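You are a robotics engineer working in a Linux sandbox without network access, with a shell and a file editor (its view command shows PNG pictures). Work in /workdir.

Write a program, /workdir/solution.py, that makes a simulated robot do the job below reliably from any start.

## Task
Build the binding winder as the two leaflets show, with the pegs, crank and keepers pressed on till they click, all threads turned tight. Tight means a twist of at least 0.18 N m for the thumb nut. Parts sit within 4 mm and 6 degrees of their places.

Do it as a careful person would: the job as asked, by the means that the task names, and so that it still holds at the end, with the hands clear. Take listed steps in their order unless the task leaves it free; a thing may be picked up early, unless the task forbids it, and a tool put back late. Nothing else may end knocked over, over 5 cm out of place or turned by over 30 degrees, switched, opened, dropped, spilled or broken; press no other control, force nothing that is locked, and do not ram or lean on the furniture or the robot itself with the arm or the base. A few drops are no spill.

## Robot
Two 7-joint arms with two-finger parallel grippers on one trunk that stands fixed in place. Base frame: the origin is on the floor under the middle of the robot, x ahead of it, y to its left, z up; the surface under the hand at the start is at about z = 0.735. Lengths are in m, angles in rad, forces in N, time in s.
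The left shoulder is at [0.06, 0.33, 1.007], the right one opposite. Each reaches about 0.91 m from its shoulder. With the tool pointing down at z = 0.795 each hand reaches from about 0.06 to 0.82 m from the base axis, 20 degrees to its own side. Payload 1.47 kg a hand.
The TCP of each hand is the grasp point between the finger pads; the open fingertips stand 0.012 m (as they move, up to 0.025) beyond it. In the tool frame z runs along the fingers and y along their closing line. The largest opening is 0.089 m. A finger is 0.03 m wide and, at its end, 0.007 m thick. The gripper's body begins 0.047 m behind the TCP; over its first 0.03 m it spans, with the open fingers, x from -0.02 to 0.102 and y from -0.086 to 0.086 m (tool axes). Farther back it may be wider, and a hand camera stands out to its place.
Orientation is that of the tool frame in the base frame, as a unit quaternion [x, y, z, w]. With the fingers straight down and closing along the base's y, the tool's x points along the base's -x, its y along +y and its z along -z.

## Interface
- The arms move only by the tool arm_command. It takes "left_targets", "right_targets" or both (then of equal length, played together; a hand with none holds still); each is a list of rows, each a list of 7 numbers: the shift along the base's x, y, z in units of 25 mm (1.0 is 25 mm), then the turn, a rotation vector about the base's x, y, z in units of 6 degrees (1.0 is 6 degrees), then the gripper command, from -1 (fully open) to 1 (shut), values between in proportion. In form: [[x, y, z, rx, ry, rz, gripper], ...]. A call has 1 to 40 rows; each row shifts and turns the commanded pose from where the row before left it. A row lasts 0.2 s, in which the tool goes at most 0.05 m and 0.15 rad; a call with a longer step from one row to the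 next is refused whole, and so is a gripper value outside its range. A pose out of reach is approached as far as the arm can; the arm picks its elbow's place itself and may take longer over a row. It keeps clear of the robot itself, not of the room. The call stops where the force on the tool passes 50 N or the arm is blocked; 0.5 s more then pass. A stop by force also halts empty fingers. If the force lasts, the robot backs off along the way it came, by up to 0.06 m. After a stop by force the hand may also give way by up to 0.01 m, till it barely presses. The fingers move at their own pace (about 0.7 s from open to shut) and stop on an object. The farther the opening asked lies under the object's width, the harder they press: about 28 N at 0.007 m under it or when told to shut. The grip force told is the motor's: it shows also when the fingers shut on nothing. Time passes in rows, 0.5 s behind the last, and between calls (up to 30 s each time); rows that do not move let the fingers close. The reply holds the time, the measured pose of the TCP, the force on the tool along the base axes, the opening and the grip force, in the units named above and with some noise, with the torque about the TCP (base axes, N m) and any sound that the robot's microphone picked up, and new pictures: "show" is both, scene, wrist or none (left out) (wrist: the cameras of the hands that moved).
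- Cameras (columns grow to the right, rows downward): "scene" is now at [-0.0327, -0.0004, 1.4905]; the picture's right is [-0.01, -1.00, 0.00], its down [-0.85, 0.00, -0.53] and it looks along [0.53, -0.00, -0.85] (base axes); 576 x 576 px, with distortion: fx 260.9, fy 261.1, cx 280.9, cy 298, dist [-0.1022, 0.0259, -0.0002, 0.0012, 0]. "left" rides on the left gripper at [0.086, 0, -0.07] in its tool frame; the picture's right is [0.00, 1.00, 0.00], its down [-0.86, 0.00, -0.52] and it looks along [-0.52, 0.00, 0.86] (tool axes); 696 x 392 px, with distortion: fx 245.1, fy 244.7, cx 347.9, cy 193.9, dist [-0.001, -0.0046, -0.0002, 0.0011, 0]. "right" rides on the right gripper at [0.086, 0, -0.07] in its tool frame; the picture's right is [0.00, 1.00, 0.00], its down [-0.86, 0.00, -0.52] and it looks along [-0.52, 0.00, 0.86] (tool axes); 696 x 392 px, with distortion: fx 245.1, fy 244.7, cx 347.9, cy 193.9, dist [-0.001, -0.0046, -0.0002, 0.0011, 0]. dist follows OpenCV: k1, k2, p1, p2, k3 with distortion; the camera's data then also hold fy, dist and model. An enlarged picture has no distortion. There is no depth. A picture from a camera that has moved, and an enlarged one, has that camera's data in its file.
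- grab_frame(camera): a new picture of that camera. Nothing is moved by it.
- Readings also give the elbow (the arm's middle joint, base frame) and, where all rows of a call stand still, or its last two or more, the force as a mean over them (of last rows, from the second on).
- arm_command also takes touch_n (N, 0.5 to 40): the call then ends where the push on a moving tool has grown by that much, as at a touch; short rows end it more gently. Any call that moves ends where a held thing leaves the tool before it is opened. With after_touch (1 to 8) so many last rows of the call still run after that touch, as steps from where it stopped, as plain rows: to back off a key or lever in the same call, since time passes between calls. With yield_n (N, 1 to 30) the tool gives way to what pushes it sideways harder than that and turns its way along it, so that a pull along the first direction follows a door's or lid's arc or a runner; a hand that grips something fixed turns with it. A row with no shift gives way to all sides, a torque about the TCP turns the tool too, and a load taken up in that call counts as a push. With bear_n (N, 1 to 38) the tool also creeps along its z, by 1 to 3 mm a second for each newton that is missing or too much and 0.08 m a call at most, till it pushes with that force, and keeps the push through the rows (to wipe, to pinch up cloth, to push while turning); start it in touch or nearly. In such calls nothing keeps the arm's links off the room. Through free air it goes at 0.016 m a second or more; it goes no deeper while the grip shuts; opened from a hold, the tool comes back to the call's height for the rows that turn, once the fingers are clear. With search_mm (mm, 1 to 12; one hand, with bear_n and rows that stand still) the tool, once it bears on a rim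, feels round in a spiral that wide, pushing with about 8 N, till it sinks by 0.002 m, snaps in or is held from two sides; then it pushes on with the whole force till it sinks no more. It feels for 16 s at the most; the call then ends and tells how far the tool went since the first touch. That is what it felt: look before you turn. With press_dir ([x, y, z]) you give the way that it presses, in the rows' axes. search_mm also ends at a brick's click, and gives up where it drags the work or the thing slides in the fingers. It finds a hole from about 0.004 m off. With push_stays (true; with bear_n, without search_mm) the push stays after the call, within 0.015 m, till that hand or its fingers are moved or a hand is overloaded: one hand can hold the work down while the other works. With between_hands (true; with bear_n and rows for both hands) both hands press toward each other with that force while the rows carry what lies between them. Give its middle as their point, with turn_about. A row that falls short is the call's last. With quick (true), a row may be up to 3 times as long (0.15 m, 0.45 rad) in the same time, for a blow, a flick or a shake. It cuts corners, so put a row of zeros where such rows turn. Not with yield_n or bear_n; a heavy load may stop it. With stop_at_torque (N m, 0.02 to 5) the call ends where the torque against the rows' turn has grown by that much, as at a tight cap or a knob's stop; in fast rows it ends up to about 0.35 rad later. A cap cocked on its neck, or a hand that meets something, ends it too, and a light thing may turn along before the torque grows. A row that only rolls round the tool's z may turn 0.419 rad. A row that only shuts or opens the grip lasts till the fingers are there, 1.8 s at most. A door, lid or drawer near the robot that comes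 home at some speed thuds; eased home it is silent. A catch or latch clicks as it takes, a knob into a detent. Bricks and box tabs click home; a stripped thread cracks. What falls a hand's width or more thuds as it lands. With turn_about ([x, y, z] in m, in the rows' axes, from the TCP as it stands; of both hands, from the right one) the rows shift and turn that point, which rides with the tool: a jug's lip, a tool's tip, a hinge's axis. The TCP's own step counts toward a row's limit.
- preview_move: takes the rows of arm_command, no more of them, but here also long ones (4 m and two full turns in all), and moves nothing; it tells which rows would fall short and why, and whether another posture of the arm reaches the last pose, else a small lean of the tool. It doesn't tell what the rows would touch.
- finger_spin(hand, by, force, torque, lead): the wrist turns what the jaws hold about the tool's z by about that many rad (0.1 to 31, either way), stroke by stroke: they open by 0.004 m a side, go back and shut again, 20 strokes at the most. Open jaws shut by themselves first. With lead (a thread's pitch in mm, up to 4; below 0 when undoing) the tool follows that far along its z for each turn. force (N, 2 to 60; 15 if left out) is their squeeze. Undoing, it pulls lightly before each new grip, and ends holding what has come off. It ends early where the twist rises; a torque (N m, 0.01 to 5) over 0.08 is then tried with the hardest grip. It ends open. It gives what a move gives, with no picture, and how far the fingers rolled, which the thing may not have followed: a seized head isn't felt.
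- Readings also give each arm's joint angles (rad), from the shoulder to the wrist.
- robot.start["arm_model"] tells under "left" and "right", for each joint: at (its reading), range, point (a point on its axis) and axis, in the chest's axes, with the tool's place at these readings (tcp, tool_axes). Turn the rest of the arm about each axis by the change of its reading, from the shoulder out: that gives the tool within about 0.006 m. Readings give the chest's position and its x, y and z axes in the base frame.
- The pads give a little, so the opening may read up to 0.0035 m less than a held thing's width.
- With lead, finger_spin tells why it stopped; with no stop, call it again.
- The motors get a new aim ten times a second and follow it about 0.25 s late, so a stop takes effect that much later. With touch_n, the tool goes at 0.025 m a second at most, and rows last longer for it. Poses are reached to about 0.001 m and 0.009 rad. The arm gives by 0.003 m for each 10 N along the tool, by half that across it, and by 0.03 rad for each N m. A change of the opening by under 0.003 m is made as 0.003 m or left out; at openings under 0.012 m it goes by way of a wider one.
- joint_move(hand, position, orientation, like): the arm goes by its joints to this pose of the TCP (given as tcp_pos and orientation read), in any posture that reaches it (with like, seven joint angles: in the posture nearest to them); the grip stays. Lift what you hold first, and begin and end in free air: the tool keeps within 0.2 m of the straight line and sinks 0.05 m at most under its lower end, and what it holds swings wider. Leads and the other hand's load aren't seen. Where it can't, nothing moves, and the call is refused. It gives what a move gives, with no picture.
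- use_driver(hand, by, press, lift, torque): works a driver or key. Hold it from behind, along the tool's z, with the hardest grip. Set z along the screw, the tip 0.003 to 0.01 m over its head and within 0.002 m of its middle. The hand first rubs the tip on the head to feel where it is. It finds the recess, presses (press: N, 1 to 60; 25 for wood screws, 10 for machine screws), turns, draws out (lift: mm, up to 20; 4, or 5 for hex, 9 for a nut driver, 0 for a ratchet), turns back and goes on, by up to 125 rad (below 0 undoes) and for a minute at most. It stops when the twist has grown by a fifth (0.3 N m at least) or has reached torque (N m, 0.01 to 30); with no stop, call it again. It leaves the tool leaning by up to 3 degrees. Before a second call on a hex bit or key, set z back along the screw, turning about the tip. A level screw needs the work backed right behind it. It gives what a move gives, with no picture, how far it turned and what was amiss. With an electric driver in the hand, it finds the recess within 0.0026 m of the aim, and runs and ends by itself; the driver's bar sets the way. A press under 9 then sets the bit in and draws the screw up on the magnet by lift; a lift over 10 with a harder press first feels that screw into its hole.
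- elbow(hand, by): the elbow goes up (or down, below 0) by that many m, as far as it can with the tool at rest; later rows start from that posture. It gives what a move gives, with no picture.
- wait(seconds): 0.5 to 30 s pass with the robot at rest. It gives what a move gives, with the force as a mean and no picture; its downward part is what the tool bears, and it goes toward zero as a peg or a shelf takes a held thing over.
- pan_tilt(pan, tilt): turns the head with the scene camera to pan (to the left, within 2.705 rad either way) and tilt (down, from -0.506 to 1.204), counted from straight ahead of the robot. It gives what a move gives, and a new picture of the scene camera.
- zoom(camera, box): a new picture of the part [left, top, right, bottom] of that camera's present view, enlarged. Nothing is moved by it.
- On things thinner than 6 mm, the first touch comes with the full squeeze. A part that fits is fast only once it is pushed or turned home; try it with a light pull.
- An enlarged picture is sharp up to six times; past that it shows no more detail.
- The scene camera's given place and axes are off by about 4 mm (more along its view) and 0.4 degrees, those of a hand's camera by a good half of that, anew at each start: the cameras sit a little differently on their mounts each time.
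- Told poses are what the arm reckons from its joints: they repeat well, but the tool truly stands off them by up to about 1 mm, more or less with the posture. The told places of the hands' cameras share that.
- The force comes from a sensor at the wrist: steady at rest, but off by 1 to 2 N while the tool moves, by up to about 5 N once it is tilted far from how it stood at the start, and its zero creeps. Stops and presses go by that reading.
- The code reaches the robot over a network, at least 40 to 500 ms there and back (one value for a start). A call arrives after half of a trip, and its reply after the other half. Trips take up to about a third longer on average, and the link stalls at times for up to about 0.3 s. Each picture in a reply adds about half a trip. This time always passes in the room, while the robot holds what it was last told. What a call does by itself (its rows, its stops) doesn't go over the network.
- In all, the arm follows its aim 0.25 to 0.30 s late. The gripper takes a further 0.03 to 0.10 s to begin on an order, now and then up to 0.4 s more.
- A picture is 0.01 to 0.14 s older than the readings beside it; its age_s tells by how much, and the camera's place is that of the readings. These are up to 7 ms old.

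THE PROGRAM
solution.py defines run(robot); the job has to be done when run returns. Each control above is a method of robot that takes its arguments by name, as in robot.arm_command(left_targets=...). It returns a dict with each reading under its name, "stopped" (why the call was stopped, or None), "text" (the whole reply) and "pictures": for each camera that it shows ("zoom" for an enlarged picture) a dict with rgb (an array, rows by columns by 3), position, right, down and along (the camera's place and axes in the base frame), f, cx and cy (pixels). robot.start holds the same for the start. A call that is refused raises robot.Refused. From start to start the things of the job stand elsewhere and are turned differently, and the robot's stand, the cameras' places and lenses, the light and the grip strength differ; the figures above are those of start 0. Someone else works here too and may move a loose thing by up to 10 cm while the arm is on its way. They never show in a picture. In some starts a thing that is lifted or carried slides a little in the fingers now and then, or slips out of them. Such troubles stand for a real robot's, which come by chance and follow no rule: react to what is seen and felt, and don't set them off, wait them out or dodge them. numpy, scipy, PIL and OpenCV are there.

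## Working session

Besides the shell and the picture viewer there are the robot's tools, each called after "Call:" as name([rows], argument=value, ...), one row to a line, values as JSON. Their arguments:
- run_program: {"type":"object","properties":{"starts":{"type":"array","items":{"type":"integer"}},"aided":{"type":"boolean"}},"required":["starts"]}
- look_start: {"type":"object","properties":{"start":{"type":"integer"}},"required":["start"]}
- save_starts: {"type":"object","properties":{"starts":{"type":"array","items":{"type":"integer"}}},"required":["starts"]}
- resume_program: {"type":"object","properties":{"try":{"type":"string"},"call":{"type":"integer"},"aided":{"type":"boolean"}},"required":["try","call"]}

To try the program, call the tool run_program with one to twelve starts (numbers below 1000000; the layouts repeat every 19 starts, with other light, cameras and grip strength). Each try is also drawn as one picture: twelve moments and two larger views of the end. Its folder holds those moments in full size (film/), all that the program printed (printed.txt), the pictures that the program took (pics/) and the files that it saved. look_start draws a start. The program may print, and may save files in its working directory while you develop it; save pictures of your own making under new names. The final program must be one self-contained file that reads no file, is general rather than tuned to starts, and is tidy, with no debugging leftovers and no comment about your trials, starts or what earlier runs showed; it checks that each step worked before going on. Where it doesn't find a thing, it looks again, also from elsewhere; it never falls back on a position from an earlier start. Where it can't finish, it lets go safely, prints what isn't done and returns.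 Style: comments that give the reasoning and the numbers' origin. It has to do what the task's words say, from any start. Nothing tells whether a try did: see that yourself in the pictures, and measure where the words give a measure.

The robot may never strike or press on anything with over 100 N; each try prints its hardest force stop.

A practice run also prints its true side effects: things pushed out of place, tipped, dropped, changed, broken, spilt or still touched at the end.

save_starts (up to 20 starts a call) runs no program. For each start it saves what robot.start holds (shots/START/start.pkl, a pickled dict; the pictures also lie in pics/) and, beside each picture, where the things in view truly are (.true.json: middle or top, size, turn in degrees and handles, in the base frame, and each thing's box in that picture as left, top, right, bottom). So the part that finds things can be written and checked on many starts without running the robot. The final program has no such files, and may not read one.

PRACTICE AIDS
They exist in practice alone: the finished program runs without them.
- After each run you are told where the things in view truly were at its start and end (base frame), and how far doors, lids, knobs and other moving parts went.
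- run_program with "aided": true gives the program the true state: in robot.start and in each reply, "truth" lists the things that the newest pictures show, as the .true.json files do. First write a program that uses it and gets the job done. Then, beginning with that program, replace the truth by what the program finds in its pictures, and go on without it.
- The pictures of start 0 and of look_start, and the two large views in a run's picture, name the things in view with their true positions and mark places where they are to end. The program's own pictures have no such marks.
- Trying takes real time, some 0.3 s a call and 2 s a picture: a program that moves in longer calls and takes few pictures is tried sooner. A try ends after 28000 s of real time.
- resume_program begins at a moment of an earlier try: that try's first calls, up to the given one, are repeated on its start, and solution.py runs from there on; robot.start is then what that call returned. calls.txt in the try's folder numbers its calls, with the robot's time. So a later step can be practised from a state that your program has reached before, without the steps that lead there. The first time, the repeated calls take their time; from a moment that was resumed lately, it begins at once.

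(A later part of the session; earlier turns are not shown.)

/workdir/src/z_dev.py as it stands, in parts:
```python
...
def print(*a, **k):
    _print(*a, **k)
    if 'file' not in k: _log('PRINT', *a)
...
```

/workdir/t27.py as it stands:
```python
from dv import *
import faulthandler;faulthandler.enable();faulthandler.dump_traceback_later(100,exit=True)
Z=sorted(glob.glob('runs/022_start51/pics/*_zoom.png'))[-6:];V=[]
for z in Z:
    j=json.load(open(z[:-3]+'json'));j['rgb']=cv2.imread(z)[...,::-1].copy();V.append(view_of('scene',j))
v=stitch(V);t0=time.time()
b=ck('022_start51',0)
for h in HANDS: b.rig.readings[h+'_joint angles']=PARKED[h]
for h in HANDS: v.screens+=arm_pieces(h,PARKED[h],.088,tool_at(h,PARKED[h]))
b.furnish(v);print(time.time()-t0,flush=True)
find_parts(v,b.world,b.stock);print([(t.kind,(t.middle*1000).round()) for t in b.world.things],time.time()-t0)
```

```bash
cd /workdir && ls -la runs/022_start51 | head -30; tail -5 runs/022_start51/calls.txt; tail -c 1500 runs/022_start51/log.txt; cat src/z_dev.py; cat build.sh
```

```text
total 1076
drwxr-xr-x  4 agent agent   4096 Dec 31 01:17 .
drwxr-xr-x 57 agent agent   4096 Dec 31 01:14 ..
-rw-r--r--  1 agent agent    654 Jan  1  1970 calls.txt
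-rw-r--r--  1 agent agent   6302 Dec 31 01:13 ck0.pkl
drwxr-xr-x  2 agent agent   4096 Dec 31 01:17 film
-rw-r--r--  1 agent agent 914098 Jan  1  1970 film.png
-rw-r--r--  1 agent agent   2487 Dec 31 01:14 log.txt
drwxr-xr-x  2 agent agent   4096 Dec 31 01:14 pics
-rw-r--r--  1 agent agent      0 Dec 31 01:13 printed.txt
-rw-r--r--  1 agent agent      5 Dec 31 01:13 rec.pkl
-rw-r--r--  1 agent agent 143595 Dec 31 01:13 solution.py
33 46.6 s zoom
34 46.6 s zoom
35 46.7 s zoom
36 46.8 s zoom
37 46.9 s zoom
   30.9    . a l 7  [501.2 119.8 959.8] F [0.3, 0.0, 0.0] Tz 0.0 w 88.9
  20   30.9       {'scene': (array([0., 0., 0.]), array([0., 0., 0.])), 'right': (array([0., 0., 0.]), array([0., 0., 0.])), 'left': (array([-1.1, -0.4, -0.7]), array([1.2, 0.3, 0.3]))}
  20   30.9 CALIBRATE_HAND block
  21   33.6    . j l 0  [ 330.9  379.5 1180.1] F [0.0, -0.4, 0.1] Tz 0.0 w 88.9 dq 0.02
  22   36.1    . j r 0  [ 556.7 -145.1  959.6] F [0.2, 0.0, -0.4] Tz 0.0 w 88.9 dq 0.01
  23   36.9    . a r 1  [ 556.9 -144.9  960. ] F [0.2, 0.0, -0.2] Tz 0.01 w 88.9
  24   36.9  M1 refind block True share 0.69 moved [-1.5  5.7  0.2] turn [-0.1 -0.1  0.8]  0s | truth off [0.2 0.7 0.4] tilt 0.3/0 yaw 90.0/-90.0
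  25   39.9    . a r 10  [ 557.  -144.9  960.5] F [-0.2, -0.3, -0.6] Tz 0.0 w 88.9
  27   41.9    . a r 7  [ 556.7 -145.2  959.6] F [0.0, -0.2, -0.2] Tz 0.0 w 88.9
  29   44.2    . a r 8  [ 556.9 -145.3  959.7] F [-0.3, -0.1, 0.0] Tz 0.0 w 88.9
  30   44.2       {'scene': (array([0., 0., 0.]), array([0., 0., 0.])), 'right': (array([ 0.9, -0.5, -4.1]), array([-0.2,  0.6,  0.1])), 'left': (array([-1.1, -0.4, -0.7]), array([1.2, 0.3, 0.3]))}
  30   44.2 CALIBRATE_HEAD
  31   46.4    . j r 0  [ 329.7 -310.6 1180.4] F [-0.2, -0.2, -0.5] Tz 0.0 w 88.9 dq 0.01
  37   46.4 TAKE_STOCK
  37   46.4  M2 refind base True share 0.88 moved [0. 0. 0.] turn [0. 0. 0.]  2s | truth off [0.1 0.5 0.2] tilt 0.1/0 yaw 135.4/135.0
  37   46.4  M3 refind block True share 0.86 moved [-0.  0.  0.] turn [ 0. -0.  0.]  3s 


# ============================ DEVELOPMENT LOGGING (not in the final program) ============================
import pickle, time, traceback, copy, os
_LOG = open("log.txt", "w"); _T0 = time.time(); _S = {"n": 0, "t": 0, "truth": {}, "rec": []}
_NAME = {'base': 'winder base', 'upright': 'forked upright', 'axle': 'reel axle', 'roll': 'binding roll', 'disc': 'reel disc', 'keeper': 'fork keeper',
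         'peg': 'guide peg', 'nut': 'thumb nut', 'crank': 'red crank', 'block': 'spindle rest block'}
_STD = ('time_s', 'left_', 'right_', 'chest', 'head pan', 'left joints', 'right joints')
np.set_printoptions(precision=1, suppress=True, linewidth=200)
def _log(*a): print(f"{_S['n']:4d} {_S['t']:6.1f}", *a, file=_LOG, flush=True)
_print = print
def print(*a, **k):
    _print(*a, **k)
    if 'file' not in k: _log('PRINT', *a)
_call = Rig.call
def _rig_call(self, control, **a):
    try: r = _call(self, control, **a)
    except Refusal as e:
        _S['n'] += 1; _log('REFUSED', control, str(e)[:300], self.readings.get(a.get('hand', '') + '_joint angles'), [round(x, 3) for x in a.get('like', [])]); raise
    _S['n'] += 1; _S['t'] = r.get('time_s', _S['t'])
    if 'truth' in r and r.get('pictures'): _S['truth'] = r['truth']
    extra = [l for l in r['text'].split('\n') if l and not l.startswith(_STD)]
    if control in ('arm_command', 'joint_move'):
        h = a.get('hand') or ('left' if 'left_targets' in a else 'right'); rows = a.get(h + '_targets', [])
        opts = {k: v for k, v in a.items() if k in ('touch_n', 'bear_n', 'search_mm', 'stop_at_torque')}
        _log('   .', control[0], h[0], len(rows), opts or '', np.array(r[h + '_tcp_pos']) * 1000, 'F', r[h + '_force'], 'Tz', r[h + '_torque'][2], 'w', round(r[h + '_grip_width'] * 1000, 1),
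             *(['dq', round(float(np.abs(np.array(r[h + '_joint angles']) - a['like']).max()), 2)] if 'like' in a else []), *extra)
    elif [l for l in extra if 'heard' in l or 'sound' in l]: _log('   .', control, *extra)
    return r
Rig.call = _rig_call
_zoom = Rig.zoom
def _rig_zoom(self, *a):
    v = _zoom(self, *a); v.call = _S['z'] = _S.get('z', 0) + 1; return v
Rig.zoom = _rig_zoom
_inframe = View.in_frame
def _in_frame(self, T):
    v = _inframe(self, T); v.call = getattr(self, 'call', None); return v
View.in_frame = _in_frame
def _pack(v):
    return dict(camera=v.camera, T=v.T, f=v.f, centre=v.centre, call=getattr(v, 'call', None), screens=[(s.corners, T) for s, T in v.screens],
                png=None if getattr(v, 'call', None) else cv2.imencode('.png', v.rgb)[1])
def _snap(w): return dict(board=w.board, leaflets=[(s.corners, T) for s, T in w.leaflets], things=[(t.kind, t.T, t.carrier is not None) for t in w.things])
def _truth(thing):
    L = [t for t in (_S['truth'] or []) if t['name'] == _NAME.get(thing.kind.split('+')[0].replace('reel', 'axle'))]
    if not L: return ''
    m = thing.middle if thing.kind in _NAME else carry(thing.T, (0, 0, 0.067))
    t = min(L, key=lambda t: norm(t['centre'] - m))
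    return f"| truth off {(m - t['centre']) * 1000} tilt {angle_between(thing.T[:3, 2], UP) / DEG:.1f}/{t['tilt']} yaw {yaw_of(thing.T) / DEG:.1f}/{t['yaw']}"
_fit = fit
def fit(*a, **k):
    r = _fit(*a, **k); _S.setdefault('fits', []).append(r); return r
def _share(T):
    F = _S.pop('fits', [])
    return max([s for P, s in F if norm((P - T)[:3, 3]) < 1e-6] or [-max([s for _, s in F] or [0])])
def _watch(name, thing_of, views_of):
    inner = getattr(Lookout, name)
    def outer(self, *a):
        thing = thing_of(*a); before, off = thing.T.copy(), thing.offset.copy(); _S['fits'] = []; t0 = time.time(); ok = 'raised'
        rec = dict(name=name, n=_S['n'], kind=thing.kind, before=before, offset=off, world=_snap(self.world), index=self.world.things.index(thing), views=[_pack(v) for v in views_of(*a)], truth=_S['truth'])
        if name == 'measure_standing': rec['seat'] = (thing.seat.T, thing.seat.carrier.T, a[2:])
        if name == 'measure_load': rec['width'] = a[1].width
        try:
            ok = inner(self, *a); return ok
        finally:
            P = thing.offset if name == 'measure_load' else thing.T
            d = inverse(off) @ thing.offset; rec.update(after=P.copy(), ok=ok); _S['rec'].append(rec)
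            mv = (carry(thing.offset, thing.shape.centre) - carry(off, thing.shape.centre)) if name == 'measure_load' else thing.middle - carry(before, thing.shape.centre)
            sh = max([s for _, s in _S['fits']] or [0]) if name == 'refind' else _share(P)
            seat = f"seat off {carry(inverse(thing.seat.T), thing.T[:3, 3]) * 1000}" if name == 'measure_standing' else ''
            _log(f" M{len(_S['rec']) - 1}", name, thing.kind, '' if ok is None else ok, f"share {sh:.2f} moved {mv * 1000} turn {rotvec(d[:3, :3]) / DEG} {seat} {time.time() - t0:.0f}s", _truth(thing))
    setattr(Lookout, name, outer)
_watch('refind', lambda v, t: t, lambda v, t: [v])
_watch('measure_flat', lambda v, t: t, lambda v, t: v)
_watch('measure_standing', lambda v, t, *r: t, lambda v, *r: v)
_watch('measure_load', lambda v, h: h.load, lambda v, h: v)
def _describe(r):
    T = r.path[1]; return f"{r.hand[0]} w{r.width * 1000:.0f} tilt{angle_between(T[:3, 2], -UP) / DEG:.0f} az{np.arctan2(T[1, 2], T[0, 2]) / DEG:.0f} c{r.cost:.1f} short{r.short * 1000:.0f} open{r.opening * 1000:.0f} care{r.care}"
_plan = Handler.plan
def _h_plan(self, things, seat):
    t0 = time.time(); _S['rec'].append(dict(name='plan', n=_S['n'], kind=seat.kind, world=_snap(self.world))); r = _plan(self, things, seat)
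    _log(f"PLAN M{len(_S['rec']) - 1}", seat.kind, _describe(r[1]), '->', _describe(r[2]), 'seat' if r[2].seat else 'stopover', f"{time.time() - t0:.0f}s real {time.time() - _T0:.0f}"); return r
Handler.plan = _h_plan
def _announce(cls, name):
    inner = getattr(cls, name)
    def outer(self, *a):
        _log(name.upper(), *[x.kind for x in a if hasattr(x, 'kind')]); r = inner(self, *a)
        if name == 'take_stock':
            for t in self.world.things: _log('     ', t.kind, t.middle * 1000, _truth(t))
        if name.startswith('calibrate'): _log('     ', {k: (C[:3, 3] * 1000, rotvec(C[:3, :3]) / DEG * 10) for k, C in self.rig.corrections.items()})
        return r
    setattr(cls, name, outer)
for _c, _n in ((Lookout, 'take_stock'), (Lookout, 'inspect'), (Lookout, 'calibrate_hand'), (Lookout, 'calibrate_head'), (Handler, 'take'), (Handler, 'set_down'), (Handler, 'insert'), (Handler, 'press'), (Builder, 'screw_nut')): _announce(_c, _n)
import sys, types, zlib, base64
_M = sys.modules['ckmod'] = types.ModuleType('ckmod')
for _c in (Builder, Rig, Hand, World, Thing, Seat, Solid): _c.__module__ = 'ckmod'; setattr(_M, _c.__name__, _c)
def _checkpoint(k, step):
    def outer(b, *a):
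        robot, lenses, readings = b.rig.robot, b.rig.lenses, b.rig.readings
        b.rig.robot = None; b.rig.lenses = {c: {**L, 'rgb': np.zeros(L['rgb'].shape, np.uint8)} for c, L in lenses.items()}
        b.rig.readings = {x: v for x, v in readings.items() if x not in ('pictures', 'truth')}
        pickle.dump((_S['n'], zlib.compress(pickle.dumps(b))), open(f'ck{k}.pkl', 'wb'))
        b.rig.robot, b.rig.lenses, b.rig.readings = robot, lenses, readings
        _log(f'STEP {k}', _NAMES[k], 'real', round(time.time() - _T0)); pickle.dump(_S['rec'], open('rec.pkl', 'wb'))
        return step(b, *a)
    return outer
_NAMES = [j[0] for j in JOB]
JOB[:] = [(j[0], _checkpoint(k, j[1]), *j[2:]) for k, j in enumerate(JOB)]
_run = run
def run(robot):
    JOB[:] = [JOB[k] for k in STEPS]
    if STATE:
        _S['n'], blob = pickle.loads(base64.b64decode(STATE)); b = pickle.loads(zlib.decompress(blob)); b.rig.robot = robot
        b.__dict__.setdefault('last_stance', None); b.__dict__.setdefault('shunned', []); b.world and b.world.__dict__.setdefault('doubts', [])
        b.rig.readings.update({x: v for x, v in robot.start.items() if x != 'pictures'})
        Builder.__init__ = lambda self, robot: self.__dict__.update(b.__dict__)
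    try: _run(robot)
    except BaseException:
        _log(traceback.format_exc()); _print(traceback.format_exc()[-400:])
    finally:
        _log('END real', round(time.time() - _T0)); pickle.dump(_S['rec'], open('rec.pkl', 'wb'))
#!/bin/bash
# ./build.sh [all | final | steps "[0,7,8]" | resume RUN K ["[k,..]"]]
cd /workdir; cat src/[a-y]_*.py > lib.py
case "$1" in
  final) cp lib.py solution.py;;
  "") ;;
  all) (cat lib.py; echo "STEPS, STATE = range(14), None"; cat src/z_dev.py) > solution.py;;
  steps) (cat lib.py; echo "STEPS, STATE = $2, None"; cat src/z_dev.py) > solution.py;;
  resume) (cat lib.py; echo "STEPS, STATE = ${4:-range($3, 14)}, '$(base64 -w0 runs/$2/ck$3.pkl)'"; cat src/z_dev.py) > solution.py
     python3 -c "import pickle;print('resume at call', pickle.load(open('runs/$2/ck$3.pkl','rb'))[0])";;
esac
python3 -m pyflakes lib.py 2>/dev/null; python3 -c "import lib"
```

```bash
cd /workdir && cat src/i_rig.py
```

```text
# ---------------------------------------------------------------------------------------------
# The robot
# ---------------------------------------------------------------------------------------------

class Hand:
    """One arm with its gripper.  It can stand in as the carrier of a Thing."""

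    def __init__(self, rig, name):
        self.rig, self.name, self.load = rig, name, None
        self.asked = self.width

    def reading(self, what):
        return np.array(self.rig.readings[f"{self.name}_{what}"], float)

    @property
    def T(self):
        return pose(Rotation.from_quat(self.reading("orientation")).as_matrix(), self.reading("tcp_pos"))

    @property
    def q(self):
        return self.reading("joint angles")

    @property
    def width(self):
        return float(self.reading("grip_width"))

    @property
    def other(self):
        return self.rig.hands[OTHER[self.name]]

    def hull(self):
        """The gripper with what it holds."""
        bare = gripper(self.width)
        held = self.load.shape.moved(self.load.offset)[0] if self.load else []
        return Hull(bare.solids + held, bare.margins + [0] * len(held))

    def row(self, shift=np.zeros(3), turn=np.zeros(3), opening=None):
        """One row for arm_command; the opening stays as last asked unless a new one is given."""
        self.asked = self.asked if opening is None else opening
        return np.r_[shift / (25 * MM), turn / (6 * DEG), np.clip(1 - 2 * self.asked / FULL_OPENING, -1, 1)].tolist()

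    def command(self, rows, **options):
        return self.rig.call("arm_command", **{self.name + "_targets": rows}, **options)

    def set_opening(self, opening):
        self.command([self.row(opening=opening)])

    def move(self, T, pace=25 * MM, rest=0, **options):
        """Go straight to a pose, by so much a row, and stand for some rows.  Returns why it stopped short, if it did."""
        now = self.T
        shift, turn = T[:3, 3] - now[:3, 3], rotvec(T[:3, :3] @ now[:3, :3].T)
        count = int(np.clip(np.ceil(max(norm(shift) / pace, norm(turn) / 0.1)), 1, 40 - rest))
        return self.command([self.row(shift / count, turn / count)] * count + [self.row()] * rest, **options)["stopped"]

    def go(self, T, pace=25 * MM, rest=0):
        """Move through free air."""
        stopped = self.move(T, pace, rest)
        if stopped:
            raise Setback(f"the {self.name} hand was stopped: {stopped}")

    def settle(self, T):
        """Go to a pose and take out what the arm falls short by."""
        self.go(T, 15 * MM, rest=1)
        for _ in range(3):
            now = self.T
            shift, turn = T[:3, 3] - now[:3, 3], rotvec(T[:3, :3] @ now[:3, :3].T)
            if norm(shift) < 0.45 * MM and norm(turn) < 0.3 * DEG:
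                return
            if norm(shift) > 0.01:
                break
            # The arm moves in steps of about 0.7 mm, so a small miss made up in full would only change its sign.
            share = 1 if norm(shift) > 1.5 * MM else 0.6
            self.command([self.row(shift * share, turn * share), self.row()])
        if norm((self.T - T)[:3, 3]) > 3 * MM:
            raise Setback(f"the {self.name} hand falls short of its aim")

    def bear(self, force, direction, rows, **options):
        return self.command([self.row()] * rows, bear_n=force, press_dir=np.array(direction).tolist(), **options)

    def push(self, direction, point, zero, limit):
        """One step of a push that grows to the limit, with the TCP kept on the line through the point.

        Left to itself the arm drifts outward by 0.25 mm for each newton, which tips and jams what it pushes.
        Returns the push as felt; zero is the force reading in free air.
        """
        felt = self.reading("force") - zero
        step = give(self.name, self.q, direction * np.clip(limit + felt @ direction, -4, 4))
        aside = 0.7 * (point - self.T[:3, 3]) + 0.15 * MM * felt
        aside -= direction * (aside @ direction)
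        self.command([self.row(step[:3] + aside, step[3:])] + [self.row()] * 2)
        return -(self.reading("force") - zero) @ direction

    def let_up(self, T, zero):
        """Go from a push to a nearby pose.  Rows count from the arm's aim, which lies off by what it has yielded."""
        self.move(nudged(T, give(self.name, self.q, self.reading("force") - zero), T[:3, 3]), 8 * MM)

    def roll_rows(self, angle):
        """Rows that roll the tool about its z; these may turn 0.419 rad each."""
        count = int(np.ceil(abs(angle) / 0.405))
        return [self.row(turn=self.T[:3, 2] * angle / count)] * count

    def swing_through(self, stops):
        """Go by the joints from stop to stop; False if the arm takes another posture on the way."""
        for stop in stops:
            T = tool_at(self.name, stop)
            stopped = self.rig.call("joint_move", hand=self.name, position=T[:3, 3].tolist(), like=stop.tolist(),
                                    orientation=Rotation.from_matrix(T[:3, :3]).as_quat().tolist())["stopped"]
            if stopped:
                raise Setback(f"the {self.name} arm was stopped on its way: {stopped}")
            if np.abs(self.q - stop).max() > 0.4:
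                return False
        return True

    def is_at(self, q):
        return np.abs(self.q - q).max() < 0.2 and norm((tool_at(self.name, q) - self.T)[:3]) < 0.01

    def is_near(self, T):
        """Whether a short straight move gets to the pose."""
        return is_close(self.T, T, 0.1, 35 * DEG)

    def travel(self, goal, room):
        """Go to a posture.  The arm's own choice of elbow knows nothing of the room, so every stop is given."""
        refusals = 0
        for _ in range(10):
            if self.is_at(goal):
                return
            # The robot may refuse a leg for reasons of its own; then others are tried, from a little higher up at times.
            stops = find_route(room, self.name, self.q, goal, self.hull(), self.rig.chance, detour=refusals > 0)
            try:
                if stops is None or refusals % 4 == 3:
                    refusals += stops is not None
                    self.go(shifted(self.T, 0.03 * UP))
                elif self.swing_through(stops):
                    return
            except Refusal:
                refusals += 1
        raise Setback(f"no way was found for the {self.name} arm")


class Rig:
    """The robot's readings, sounds and cameras."""

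    def __init__(self, robot):
        self.robot, self.readings, self.lenses = robot, dict(robot.start), dict(robot.start["pictures"])
        self.hands = {name: Hand(self, name) for name in HANDS}
        self.corrections = {camera: np.eye(4) for camera in self.lenses}
        self.clicks = 0
        self.chance = np.random.default_rng(0)

    def call(self, control, **arguments):
        try:
            reply = getattr(self.robot, control)(**arguments)
        except self.robot.Refused as reason:
            raise Refusal(f"{control} was refused: {reason}") from None
        self.readings.update(reply)
        self.clicks += any("snap" in line or "click" in line for line in reply["text"].splitlines() if line.startswith("heard"))
        return reply

    def told(self, camera):
        """Where the camera is said to be.  A hand's camera is reckoned from the tool, which is read more steadily."""
        return camera_pose(self.lenses[camera]) if camera == "scene" else self.hands[camera].T @ CAMERA_MOUNT

    def frame(self, camera):
        return np.array(self.lenses[camera]["rgb"].shape[1::-1])

    def box_round(self, camera, points):
        """Corners of the part of the camera's own picture that shows these points."""
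        lens = self.lenses[camera]
        local = carry(inverse(self.told(camera) @ self.corrections[camera]), points)
        xy = np.clip(local[:, :2] / np.maximum(local[:, 2:], 0.01), -1.5, 1.5)
        r2, (k1, k2) = (xy ** 2).sum(1, keepdims=True), lens.get("dist", (0, 0))[:2]
        pixels = np.clip(xy * (1 + k1 * r2 + k2 * r2 ** 2) * lens["f"] + (lens["cx"], lens["cy"]), 0, self.frame(camera))
        return pixels.min(0), pixels.max(0)

    def zoom(self, camera, low, high):
        """A view of at least this part of the picture, enlarged by up to the six times that stay sharp."""
        frame = self.frame(camera)
        size = frame * np.clip(((high - low) / frame).max(), 1 / 6, 1)
        low = np.clip((low + high - size) / 2, 0, frame - size)
        reply = self.call("zoom", camera=camera, box=np.round(np.r_[low, low + size]).astype(int).tolist())
        picture = reply["pictures"]["zoom"]
        return View(camera, picture["rgb"], self.told(camera), picture["f"], (picture["cx"], picture["cy"]))

    def finished(self, view, subject=None):
        """The view with its camera's correction, and the arms and their loads (but for the subject) as screens."""
        view.T = view.told @ self.corrections[view.camera]
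        for hand in self.hands.values():
            pieces = arm_pieces(hand.name, hand.q, hand.width, hand.T)
            # A hand's camera sees neither its own arm nor its own housing, which is the last piece.
            view.screens += pieces[LIMBS:-1] if hand.name == view.camera else pieces
            if hand.load and hand.load is not subject:
                view.screens += [(solid, hand.load.T) for solid in hand.load.shape.solids]
        return view

    def look(self, camera, points, margin, subject=None):
        """An enlarged view of the points and of what lies within the margin round them."""
        around = np.vstack([points + sign * axis * margin for axis in np.eye(3) for sign in (-1, 1)])
        return self.finished(self.zoom(camera, *self.box_round(camera, around)), subject)

    def survey(self, camera, points, columns, rows):
        """One large view of the points, from overlapping enlarged ones."""
        low, high = self.box_round(camera, points)
        frame = self.frame(camera)
        size = frame * ((high - low) / frame / (columns, rows)).max() + 8
        lows = itertools.product(*map(np.linspace, low, high - size, (columns, rows)))
        return self.finished(stitch([self.zoom(camera, np.array(corner), corner + size) for corner in lows]))
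```

```bash
cd /workdir && free -m; cat /sys/fs/cgroup/memory.max /sys/fs/cgroup/memory.peak /sys/fs/cgroup/memory.events 2>/dev/null; ulimit -a | head -20; cat >> t27.py <<'E'
import resource;print('peak MB',resource.getrusage(resource.RUSAGE_SELF).ru_maxrss/1024)
E
OMP_NUM_THREADS=1 timeout 200 python3 t27.py 2>&1 | tail -1; ls -la --time-style=full-iso runs/022_start51/film | head -5; ls -la --time-style=full-iso runs/022_start51/pics | tail -3;  ls -d --time-style=full-iso -l runs/022_*
```

```text
               total        used        free      shared  buff/cache   available
Mem:            3984         375        3496          13         345        3609
Swap:              0           0           0
real-time non-blocking time  (microseconds, -R) unlimited
core file size              (blocks, -c) 0
data seg size               (kbytes, -d) unlimited
scheduling priority                 (-e) 0
file size                   (blocks, -f) unlimited
pending signals                     (-i) 15873
max locked memory           (kbytes, -l) 8192
max memory size             (kbytes, -m) unlimited
open files                          (-n) 20000
pipe size                (512 bytes, -p) 8
POSIX message queues         (bytes, -q) 819200
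real-time priority                  (-r) 0
stack size                  (kbytes, -s) 8192
cpu time                   (seconds, -t) unlimited
max user processes                  (-u) 15873
virtual memory              (kbytes, -v) unlimited
file locks                          (-x) unlimited
peak MB 383.984375
total 2048
drwxr-xr-x 2 agent agent   4096 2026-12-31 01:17:53.554045751 +0000 .
drwxr-xr-x 4 agent agent   4096 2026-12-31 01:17:54.034045768 +0000 ..
-rw-r--r-- 1 agent agent 174375 1970-01-01 00:00:00.000000000 +0000 00_0s.png
-rw-r--r-- 1 agent agent 175656 1970-01-01 00:00:00.000000000 +0000 01_8s.png
-rw-r--r-- 1 agent agent 484139 1970-01-01 00:00:00.000000000 +0000 042_zoom.png
-rw-r--r-- 1 agent agent    198 1970-01-01 00:00:00.000000000 +0000 043_zoom.json
-rw-r--r-- 1 agent agent 463743 1970-01-01 00:00:00.000000000 +0000 043_zoom.png
drwxr-xr-x 4 agent agent 4096 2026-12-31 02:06:55.850153289 +0000 runs/022_start33
drwxr-xr-x 4 agent agent 4096 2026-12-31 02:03:21.994145473 +0000 runs/022_start38
drwxr-xr-x 4 agent agent 4096 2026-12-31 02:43:15.302232946 +0000 runs/022_start39
drwxr-xr-x 4 agent agent 4096 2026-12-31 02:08:32.178156810 +0000 runs/022_start44
drwxr-xr-x 4 agent agent 4096 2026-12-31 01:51:53.702120316 +0000 runs/022_start45
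drwxr-xr-x 4 agent agent 4096 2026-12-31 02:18:17.726178211 +0000 runs/022_start46
drwxr-xr-x 4 agent agent 4096 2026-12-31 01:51:49.390120159 +0000 runs/022_start49
drwxr-xr-x 4 agent agent 4096 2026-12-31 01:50:46.006117842 +0000 runs/022_start50
drwxr-xr-x 4 agent agent 4096 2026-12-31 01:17:54.034045768 +0000 runs/022_start51
drwxr-xr-x 4 agent agent 4096 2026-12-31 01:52:21.722121340 +0000 runs/022_start53
drwxr-xr-x 4 agent agent 4096 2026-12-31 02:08:51.366157511 +0000 runs/022_start54
drwxr-xr-x 4 agent agent 4096 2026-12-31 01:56:40.598130802 +0000 runs/022_start55
```

```bash
cd /workdir; cat src/b_shapes.py; sed -n 1,60p src/a_head.py
```

```text
# ---------------------------------------------------------------------------------------------
# Solid models
# ---------------------------------------------------------------------------------------------

class Solid:
    """A convex piece: its corners, its face planes (normals @ x <= offsets inside) and its edges."""

    def __init__(self, corners_mm, colour=None):
        corners = np.asarray(corners_mm, float) * MM
        hull = ConvexHull(corners)
        self.corners, self.colour = corners[hull.vertices], colour
        _, first = np.unique(np.round(hull.equations, 5) + 0.0, axis=0, return_index=True)
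        self.normals, self.offsets = hull.equations[first, :3], -hull.equations[first, 3]
        self.centre = (corners.min(0) + corners.max(0)) / 2
        self.radius = np.linalg.norm(corners - self.centre, axis=1).max()
        face, k = np.nonzero(hull.neighbors > np.arange(len(hull.simplices))[:, None])
        one, two = hull.equations[face, :3], hull.equations[hull.neighbors[face, k], :3]
        ends = corners[hull.simplices[face, (k + 1) % 3]], corners[hull.simplices[face, (k + 2) % 3]]
        self.edges = np.hstack([*ends, one, two])[(one * two).sum(1) < 0.99999]

    def gap(self, points):
        """Distance of points from the piece (a little short near edges), below zero inside."""
        return (points @ self.normals.T - self.offsets).max(-1)

    def hides(self, eye, points, skin):
        """Which points the piece, grown by skin, hides from the eye."""
        rate = (points - eye) @ self.normals.T
        room = self.offsets + skin - self.normals @ eye
        t = room / np.where(np.abs(rate) < 1e-12, 1e-12, rate)
        enter = np.where(rate < -1e-12, t, 0).max(1)
        leave = np.where(rate > -1e-12, t, 1).min(1)
        return enter < np.minimum(leave, 1)


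def cuboid(xs, ys, zs, colour=None):
    return Solid(list(itertools.product(xs, ys, zs)), colour)


def rounded(xs, ys, zs, radius, colour=None):
    """A cuboid with rounded edges."""
    cores = itertools.product(*[(low + radius, high - radius) for low, high in (xs, ys, zs)])
    rays = [unit(d) * radius for d in itertools.product((-1, 0, 1), repeat=3) if any(d)]
    return Solid([core + ray for core in cores for ray in rays], colour)


def circle(x, y, z, radius, sides=32):
    a = np.arange(sides) * 2 * np.pi / sides
    return np.c_[x + radius * np.cos(a), y + radius * np.sin(a), np.full(sides, float(z))]


def lathe(profile, colour=None, sides=32, x=0.0):
    """A turned piece from (radius, height) pairs."""
    return Solid(np.vstack([circle(x, 0, z, r, sides) for r, z in profile]), colour)


def rectangle(x, y, z, half_x, half_y):
    return np.array([[x + a * half_x, y + b * half_y, z] for a, b in ((-1, -1), (1, -1), (1, 1), (-1, 1))], float)


def along_edges(edges, spacing):
    """Evenly spaced points on edges, each with the row of its edge."""
    lengths = np.linalg.norm(edges[:, 3:6] - edges[:, :3], axis=1)
    counts = np.maximum(1, np.round(lengths / spacing)).astype(int)
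    index = np.repeat(np.arange(len(edges)), counts)
    share = (np.arange(len(index)) - np.repeat(np.cumsum(counts) - counts, counts) + 0.5) / counts[index]
    rows = edges[index]
    return rows[:, :3] + (rows[:, 3:6] - rows[:, :3]) * share[:, None], rows


class Shape:
    """Convex pieces, plus the rims of holes as (polygon in mm, normal of the face they lie in)."""

    def __init__(self, solids, rims=(), spacing=1.5 * MM):
        self.solids, self.rims, self.spacing = list(solids), list(rims), spacing
        self.corners = np.vstack([s.corners for s in self.solids])
        self.centre = (self.corners.min(0) + self.corners.max(0)) / 2
        self.radius = np.linalg.norm(self.corners - self.centre, axis=1).max()
        points, rows = [], []
        for solid in self.solids:
            p, r = along_edges(solid.edges, spacing)
            # Where two pieces meet there is no edge to be seen.
            outer = np.ones(len(p), bool)
            for other in self.solids:
                if other is not solid:
                    outer &= other.gap(p) > 0.05 * MM
            points.append(p[outer])
            rows.append(r[outer])
        on_solid = sum(map(len, points))
        for polygon, normal in self.rims:
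            start = polygon * MM
            p, r = along_edges(np.hstack([start, np.roll(start, 1, 0), np.tile(normal, (len(start), 2))]), spacing)
            points.append(p)
            rows.append(r)
        self.points, rows = np.vstack(points), np.vstack(rows)
        self.tangents = rows[:, 3:6] - rows[:, :3]
        self.tangents /= np.linalg.norm(self.tangents, axis=1, keepdims=True)
        self.sides = rows[:, 6:9], rows[:, 9:12]
        # Rims and creases of over 50 degrees show whenever they face the camera, other edges only as outline.
        self.sharp = ((self.sides[0] * self.sides[1]).sum(1) < 0.64) | (np.arange(len(rows)) >= on_solid)
        self.outward = (self.sides[0] + self.sides[1]) / 2 * (np.arange(len(rows)) < on_solid)[:, None]
        self.skin = self.cover_surface(max(2.5 * MM, spacing * 1.5))

    def cover_surface(self, spacing):
        """Points all over the surface, for testing clearances."""
        found = []
        for solid in self.solids:
            low, high = solid.corners.min(0), solid.corners.max(0)
            axes = [np.linspace(a, b, int(np.ceil((b - a) / spacing)) + 1) for a, b in zip(low, high)]
            grid = np.stack(np.meshgrid(*axes, indexing="ij"), -1).reshape(-1, 3)
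            gaps = (grid @ solid.normals.T - solid.offsets).astype(np.float32)
            near = np.abs(gaps.max(1)) < 0.55 * spacing
            face = gaps[near].argmax(1)
            onto = grid[near] - solid.normals[face] * gaps[near].max(1)[:, None]
            found += [onto[solid.gap(onto) < 0.2 * MM], solid.corners]
        return np.vstack(found)

    def moved(self, T):
        """Pieces and rims in another frame, to be joined into a larger shape."""
        return ([Solid(carry(T, s.corners) / MM, s.colour) for s in self.solids],
                [(carry(T, polygon * MM) / MM, T[:3, :3] @ normal) for polygon, normal in self.rims])


def bore(radius, bottom, top):
    return [(circle(0, 0, top, radius), UP), (circle(0, 0, bottom, radius), -UP)]


def prong(side):
    """Half of an upright, 20 x 44 x 92 mm; its rounded edges make it look 0.3 mm smaller all round."""
    outline = [(5.8, 0), (21.7, 0), (21.7, 91.7), (7.9, 91.7), (5.8, 88)]
    return Solid([(x, side * y, z) for x in (-9.7, 9.7) for y, z in outline], "brown")


# Each part has its origin in the middle of its underside and z along the way it is put on.
SHAPES = {
    "board": Shape([cuboid((-380, 380), (-170, 170), (0, 9))], spacing=12 * MM),
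    "base": Shape([cuboid((-85, 85), (-75, 75), (0, 22), "wood")],
                  [(rectangle(x, 25, 22, 10.5, 22.5), UP) for x in (-45, 45)]
                  + [(circle(x, -52, 22, 6.4, 16), UP) for x in (-22, 22)], spacing=3 * MM),
    "block": Shape([cuboid((-110, 110), (-40, 40), (0, 26), "wood")],
                   [(circle(x, 0, 26, r, 16), UP) for x, r in ((-85, 6.5), (0, 5.5), (85, 6.5))], spacing=3 * MM),
    "axle": Shape([lathe([(4, 0), (5, 1), (5, 26)], sides=24), lathe([(12.5, 26), (12.5, 32)], "teal"),
                   lathe([(44.3, 32), (45, 32.7), (45, 36.3), (44.3, 37)], "teal", 64),
                   lathe([(5, 37), (5, 133), (4, 134)], sides=24)], [(circle(0, 0, 134, 4, 24), UP)], spacing=2 * MM),
    "roll": Shape([lathe([(28, 0), (28, 32)], "pink", 48)], bore(8.7, 0, 32) + bore(5.7, 0, 32), spacing=2 * MM),
    "disc": Shape([lathe([(44.3, 0), (45, 0.7), (45, 4.3), (44.3, 5)], "teal", 64),
                   lathe([(12.5, 5), (12.5, 13)], "teal")], bore(5.4, 0, 13), spacing=2 * MM),
    "nut": Shape([lathe([(15.5, 0), (15.5, 12)], "black", 12)], bore(5.7, 0, 12), spacing=1 * MM),
    "crank": Shape([lathe([(11, 0), (11, 17)], "red"), rounded((7, 46), (-7, 7), (0.5, 12.5), 2.5, "red"),
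                    lathe([(4, 12), (4, 16)], "wood", 16, 38),
                    lathe([(4, 16), (7, 19.5), (7, 36.5), (5, 38.5)], "wood", 24, 38)],
                   [(circle(0, 0, 0, 5.3), -UP)], spacing=1 * MM),
    "peg": Shape([lathe([(5, 0), (6, 1), (6, 50.5)], "gold", 24),
                  lathe([(6, 50.5), (8, 55), (8, 59), (3.9, 63)], "gold", 24)], spacing=1 * MM),
    "upright": Shape([prong(-1), prong(1), cuboid((-9.7, 9.7), (-5.8, 5.8), (0, 71), "brown")]),
    "keeper": Shape([rounded((-9.85, 9.85), (-21.85, 21.85), (9, 19.85), 1.5, "black"),
                     cuboid((-9.5, 9.5), (-5.3, 5.3), (0, 10), "black")], spacing=1 * MM),
}


def joined(*pieces):
    """One shape from (shape, pose) pairs."""
    moved = [shape.moved(T) for shape, T in pieces]
    return Shape(sum((m[0] for m in moved), []), sum((m[1] for m in moved), []), spacing=2 * MM)


# Heights of the reel's parts on the axle, in mm.  The nut meets the thread 9 mm above its seat.
SEATS = {"roll": 37, "disc": 69, "nut": 82, "crank": 120}
THREAD_START, AXLE_LENGTH = 91, 134
ROUND_NUT = Shape([lathe([(15.2, 0), (15.2, 12)], "black")])    # on the reel its turn is not known
REEL = [(SHAPES["axle"], np.eye(4))]
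for layer in SEATS:
    REEL.append((ROUND_NUT if layer == "nut" else SHAPES[layer], at_mm(0, 0, SEATS[layer])))
    SHAPES["axle+" + layer] = joined(*REEL)
SHAPES["reel"] = SHAPES.pop("axle+crank")

# Turns that leave a part looking the same; parts in ROUND may also be turned about z at will.
HALF_TURN = spin(np.pi)
TWINS = {"upright": [HALF_TURN], "keeper": [HALF_TURN], "block": [HALF_TURN],
         "roll": [pose(rot(EX * np.pi), (0, 0, 32 * MM))], "nut": [pose(rot(EX * np.pi), (0, 0, 12 * MM))]}
ROUND = ("axle", "roll", "disc", "nut", "peg", "axle+roll", "axle+disc", "axle+nut")


def resting_side(shape, middle_mm, up):
    """Which way is up for a part that lies on the face of its hull that is under its middle."""
    planes = ConvexHull(shape.corners).equations
    rate = -planes[:, :3] @ unit(up)
    depth = -(planes[:, :3] @ np.array(middle_mm) * MM + planes[:, 3]) / np.maximum(rate, 1e-9)
    return -planes[depth.argmin(), :3]


# The ways each part can lie, as the direction in the part that then points up; the usual one first.
RESTS = {kind: [resting_side(SHAPES[kind], middle, up) for up in ups] for kind, middle, ups in (
    ("base", (0, 0, 11), [UP]), ("block", (0, 0, 13), [UP]),
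    ("axle", (0, 0, 50), [UP, EX, EX + UP]), ("roll", (0, 0, 16), [UP, EX]), ("disc", (0, 0, 3), [UP, -UP]),
    ("nut", (0, 0, 6), [UP, heading(15 * DEG)]), ("peg", (0, 0, 33), [EX, UP]),
    ("crank", (15, 0, 11), [EY, -EY, UP, -UP]), ("upright", (0, 0, 44), [UP, EX, EY]),
    ("keeper", (0, 0, 13), [UP, -UP, EX, EY + UP, EY]),
    ("reel", (0, 0, 55), [heading(a * 45 * DEG) for a in (4, 3, 5, 2, 6, 1, 7)]))}
"""Build the binding winder: load the reel, then fit pegs, uprights, reel and keepers to the base.

Every part has a small solid model.  Parts are found by colour in the head camera and measured by
laying the model's edges onto enlarged pictures of a hand camera.  Grips and arm postures are planned
against the same models.  A part that no hand can take straight to its place is set down on the way.

Lengths are in m and angles in rad; model dimensions are written in mm, as measured in pictures.
A pose is a 4 x 4 matrix.
"""
import contextlib
import functools
import itertools

import cv2
import numpy as np
from scipy.spatial import ConvexHull, cKDTree
from scipy.spatial.transform import Rotation

MM = 0.001
DEG = np.pi / 180
EX, EY, UP = np.eye(3)
HANDS = ("left", "right")
TABLE_Z = 0.735                 # given with the task
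BOARD_Z = TABLE_Z + 9 * MM      # top of the grey project board


class Setback(Exception):
    """A step did not work; it is looked at afresh and tried again."""


class Refusal(Setback):
    """The robot would not carry out a call."""


class GiveUp(Exception):
    """The job cannot be finished."""


# ---------------------------------------------------------------------------------------------
# Poses
# ---------------------------------------------------------------------------------------------

def norm(v):
    return float(np.linalg.norm(v))


def unit(v):
    return np.asarray(v, float) / max(norm(v), 1e-12)


def rot(vector):
    return cv2.Rodrigues(np.array(vector, float))[0]


def rotvec(R):
    return Rotation.from_matrix(R).as_rotvec()


def angle_between(a, b):
    return float(np.arccos(np.clip(unit(a) @ unit(b), -1, 1)))
```

```bash
cd /workdir && cat lg.py | head -30; grep -n "STEP 11" -A60 runs/022_start44/log.txt | grep -v "   \. " | cut -c1-220 | head -40
```

```text
import sys,re
# lg.py RUN [from to] [-a] : compact log; without -a plain moves are left out
a=[x for x in sys.argv[1:] if x[0]!='-'];full='-a' in sys.argv;lo,hi=(int(a[1]),int(a[2])) if len(a)>2 else (0,99999);stock='-s' in sys.argv
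for l in open(f'runs/{a[0]}/log.txt'):
    m=re.match(r'\s*(\d+)\s+([\d.]+) (.*)',l)
    if not m: print(l.rstrip()[:200]);continue
    n,t,r=int(m[1]),m[2],m[3]
    if not lo<=n<=hi: continue
    if r.startswith('   .'):
        if not full and not re.search('heard|stopped|bear_n|search|since',r): continue
    elif r.startswith('      ') and not stock: continue
    r=r.replace("the force on the tool changed by as much as was asked; the commanded pose now lies on the row's line, as far along as the tool got",'TOUCH').replace('; the commanded pose is now the measured one','')
    r=re.sub(r'\((left|right) hand\)','',r);r=re.sub(r"[{}']|measure_|truth ",'',r);r=re.sub(r'\s+',' ',r).replace('[ ','[').replace(' ]',']')
    r=re.sub(r' Tz -?0\.0\d? ',' ',r) if 'roll' not in r and '-t' not in sys.argv else r
    if '-v' not in sys.argv: r=re.sub(r' turn \[[^\]]*\]| \d+s(?= |$)','',r)
    print(n,r.strip()[:230])
567: 546 1194.5 STEP 11 lay the reel into the forks real 2296
568- 546 1194.5 PLAN M75 reel r w22 tilt30 az2 c0.5 short0 open38 care1 -> r w22 tilt59 az180 c0.9 short0 open38 care1 stopover 5s real 2301
569- 546 1194.5 TAKE reel
574- 552 1213.1  M76 measure_flat block  share 0.73 moved [ 0.6  0.1 -0.2] turn [ 0.3  0.2 -0.1]  0s | truth off [ 0.  -0.1  0. ] tilt 0.2/0 yaw 90.0/-90.0
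575- 552 1213.1  M77 measure_standing reel True share 0.57 moved [ 0.2  1.  -0.9] turn [-0.3  1.1 62.2] seat off [ 0.   1.  -1.5] 5s | truth off [ 0.4  0.5 -1.5] tilt 1.2/0 yaw 63.5/132.0
576- 552 1213.1 PLAN M78 reel r w22 tilt74 az64 c0.8 short0 open38 care1 -> r w22 tilt15 az167 c2.1 short0 open38 care1 seat 0s real 2322
577- 552 1213.1 TAKE reel
582- 558 1228.6  M79 measure_flat block  share 0.70 moved [ 0.7 -0.2  0.1] turn [-0.1 -0.3  0. ]  0s | truth off [ 0.8 -0.3  0.2] tilt 0.2/0 yaw 90.0/-90.0
583- 558 1228.6  M80 measure_standing reel True share 0.60 moved [-0.6 -0.7  0.6] turn [ -0.4  -0.3 -61.4] seat off [-0.5  1.3 -0.9] 7s | truth off [ 0.2 -0.3 -0.8] tilt 0.8/0 yaw 2.1/132.0
584- 558 1228.6 PLAN M81 reel r w22 tilt29 az1 c0.5 short0 open38 care1 -> r w22 tilt59 az180 c0.9 short0 open38 care1 stopover 3s real 2343
585- 558 1228.6 TAKE reel
589- 563 1247.0  M82 measure_flat block  share 0.72 moved [-0.2  0.5 -0.1] turn [-0.   0.2 -0. ]  1s | truth off [0.6 0.2 0. ] tilt 0.2/0 yaw 90.0/-90.0
590- 563 1247.0  M83 measure_standing reel True share 0.59 moved [ 0.7  0.7 -0.7] turn [ 0.3  0.2 62. ] seat off [ 0.   0.8 -1.6] 10s | truth off [ 0.9  0.7 -1.6] tilt 1.0/0 yaw 64.2/132.0
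591- 563 1247.0 PLAN M84 reel r w22 tilt89 az64 c1.5 short0 open38 care1 -> r w22 tilt0 az134 c1.1 short0 open38 care1 seat 1s real 2366
592- 563 1247.0 TAKE reel
597- 569 1268.4  M85 measure_flat block  share 0.63 moved [ 3.3 -0.6  0.7] turn [-0.9 -0.1 -3.5]  0s | truth off [ 3.9 -0.4  0.8] tilt 1.0/0 yaw 86.5/-90.0
598- 569 1268.4  M86 measure_standing reel True share 0.58 moved [-3.2 -2.2  2.5] turn [   2.5   -0.7 -148.1] seat off [1.1 2.5 1. ] 7s | truth off [ 0.6 -0.8  1.7] tilt 1.6/0 yaw -87.4/132.0
599- 569 1268.4 PLAN M87 reel l w22 tilt74 az-87 c0.9 short0 open38 care1 -> l w22 tilt15 az167 c1.2 short0 open38 care1 seat 3s real 2392
600- 569 1268.4 TAKE reel
608- 578 1314.2  M88 measure_flat block raised share -0.43 moved [0. 0. 0.] turn [0. 0. 0.]  0s | truth off [ 3.9 -0.4  0.8] tilt 1.0/0 yaw 86.5/-90.0
609- 578 1314.2  M89 measure_standing reel True share 0.63 moved [-0.5  2.7 -1.9] turn [-1.7 -1.5 90.2] seat off [ 0.4  3.5 -1. ] 6s | truth off [-0.4  1.  -0.3] tilt 1.1/0 yaw 2.8/132.0
610- 578 1314.2 PLAN M90 reel r w22 tilt31 az2 c0.5 short0 open38 care1 -> r w22 tilt59 az180 c0.9 short0 open38 care1 stopover 2s real 2443
611- 578 1314.2 TAKE reel
617- 585 1342.3  M91 measure_flat block  share 0.74 moved [-3.5  0.8 -0.7] turn [0.9 0.  3.5]  1s | truth off [0.4 0.3 0. ] tilt 0.1/0 yaw 90.0/-90.0
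618- 585 1342.3  M92 measure_standing reel True share 0.59 moved [ 3.8 -0.4 -0.6] turn [ 0.9  0.6 59. ] seat off [ 0.1  0.7 -1.6] 10s | truth off [ 0.8  0.8 -1.6] tilt 1.0/0 yaw 65.2/132.0
619- 585 1342.3 PLAN M93 reel r w22 tilt89 az65 c1.5 short0 open38 care1 -> r w22 tilt0 az134 c1.1 short0 open38 care1 seat 0s real 2473
620- 585 1342.3 TAKE reel
625- 591 1363.1  M94 measure_flat block  share 0.67 moved [ 3.2 -1.2  0.7] turn [-0.8 -0.  -3.1]  0s | truth off [ 3.6 -0.9  0.7] tilt 1.0/0 yaw 86.8/-90.0
626- 591 1363.1  M95 measure_standing reel True share 0.55 moved [-3.  -1.7  2.1] turn [   2.3   -0.7 -149.7] seat off [1.3 2.3 0.6] 5s | truth off [ 0.6 -0.9  1.2] tilt 1.4/0 yaw -87.6/132.0
627- 591 1363.1 PLAN M96 reel l w22 tilt74 az-87 c0.9 short0 open38 care1 -> l w22 tilt15 az167 c1.2 short0 open38 care1 seat 1s real 2493
```

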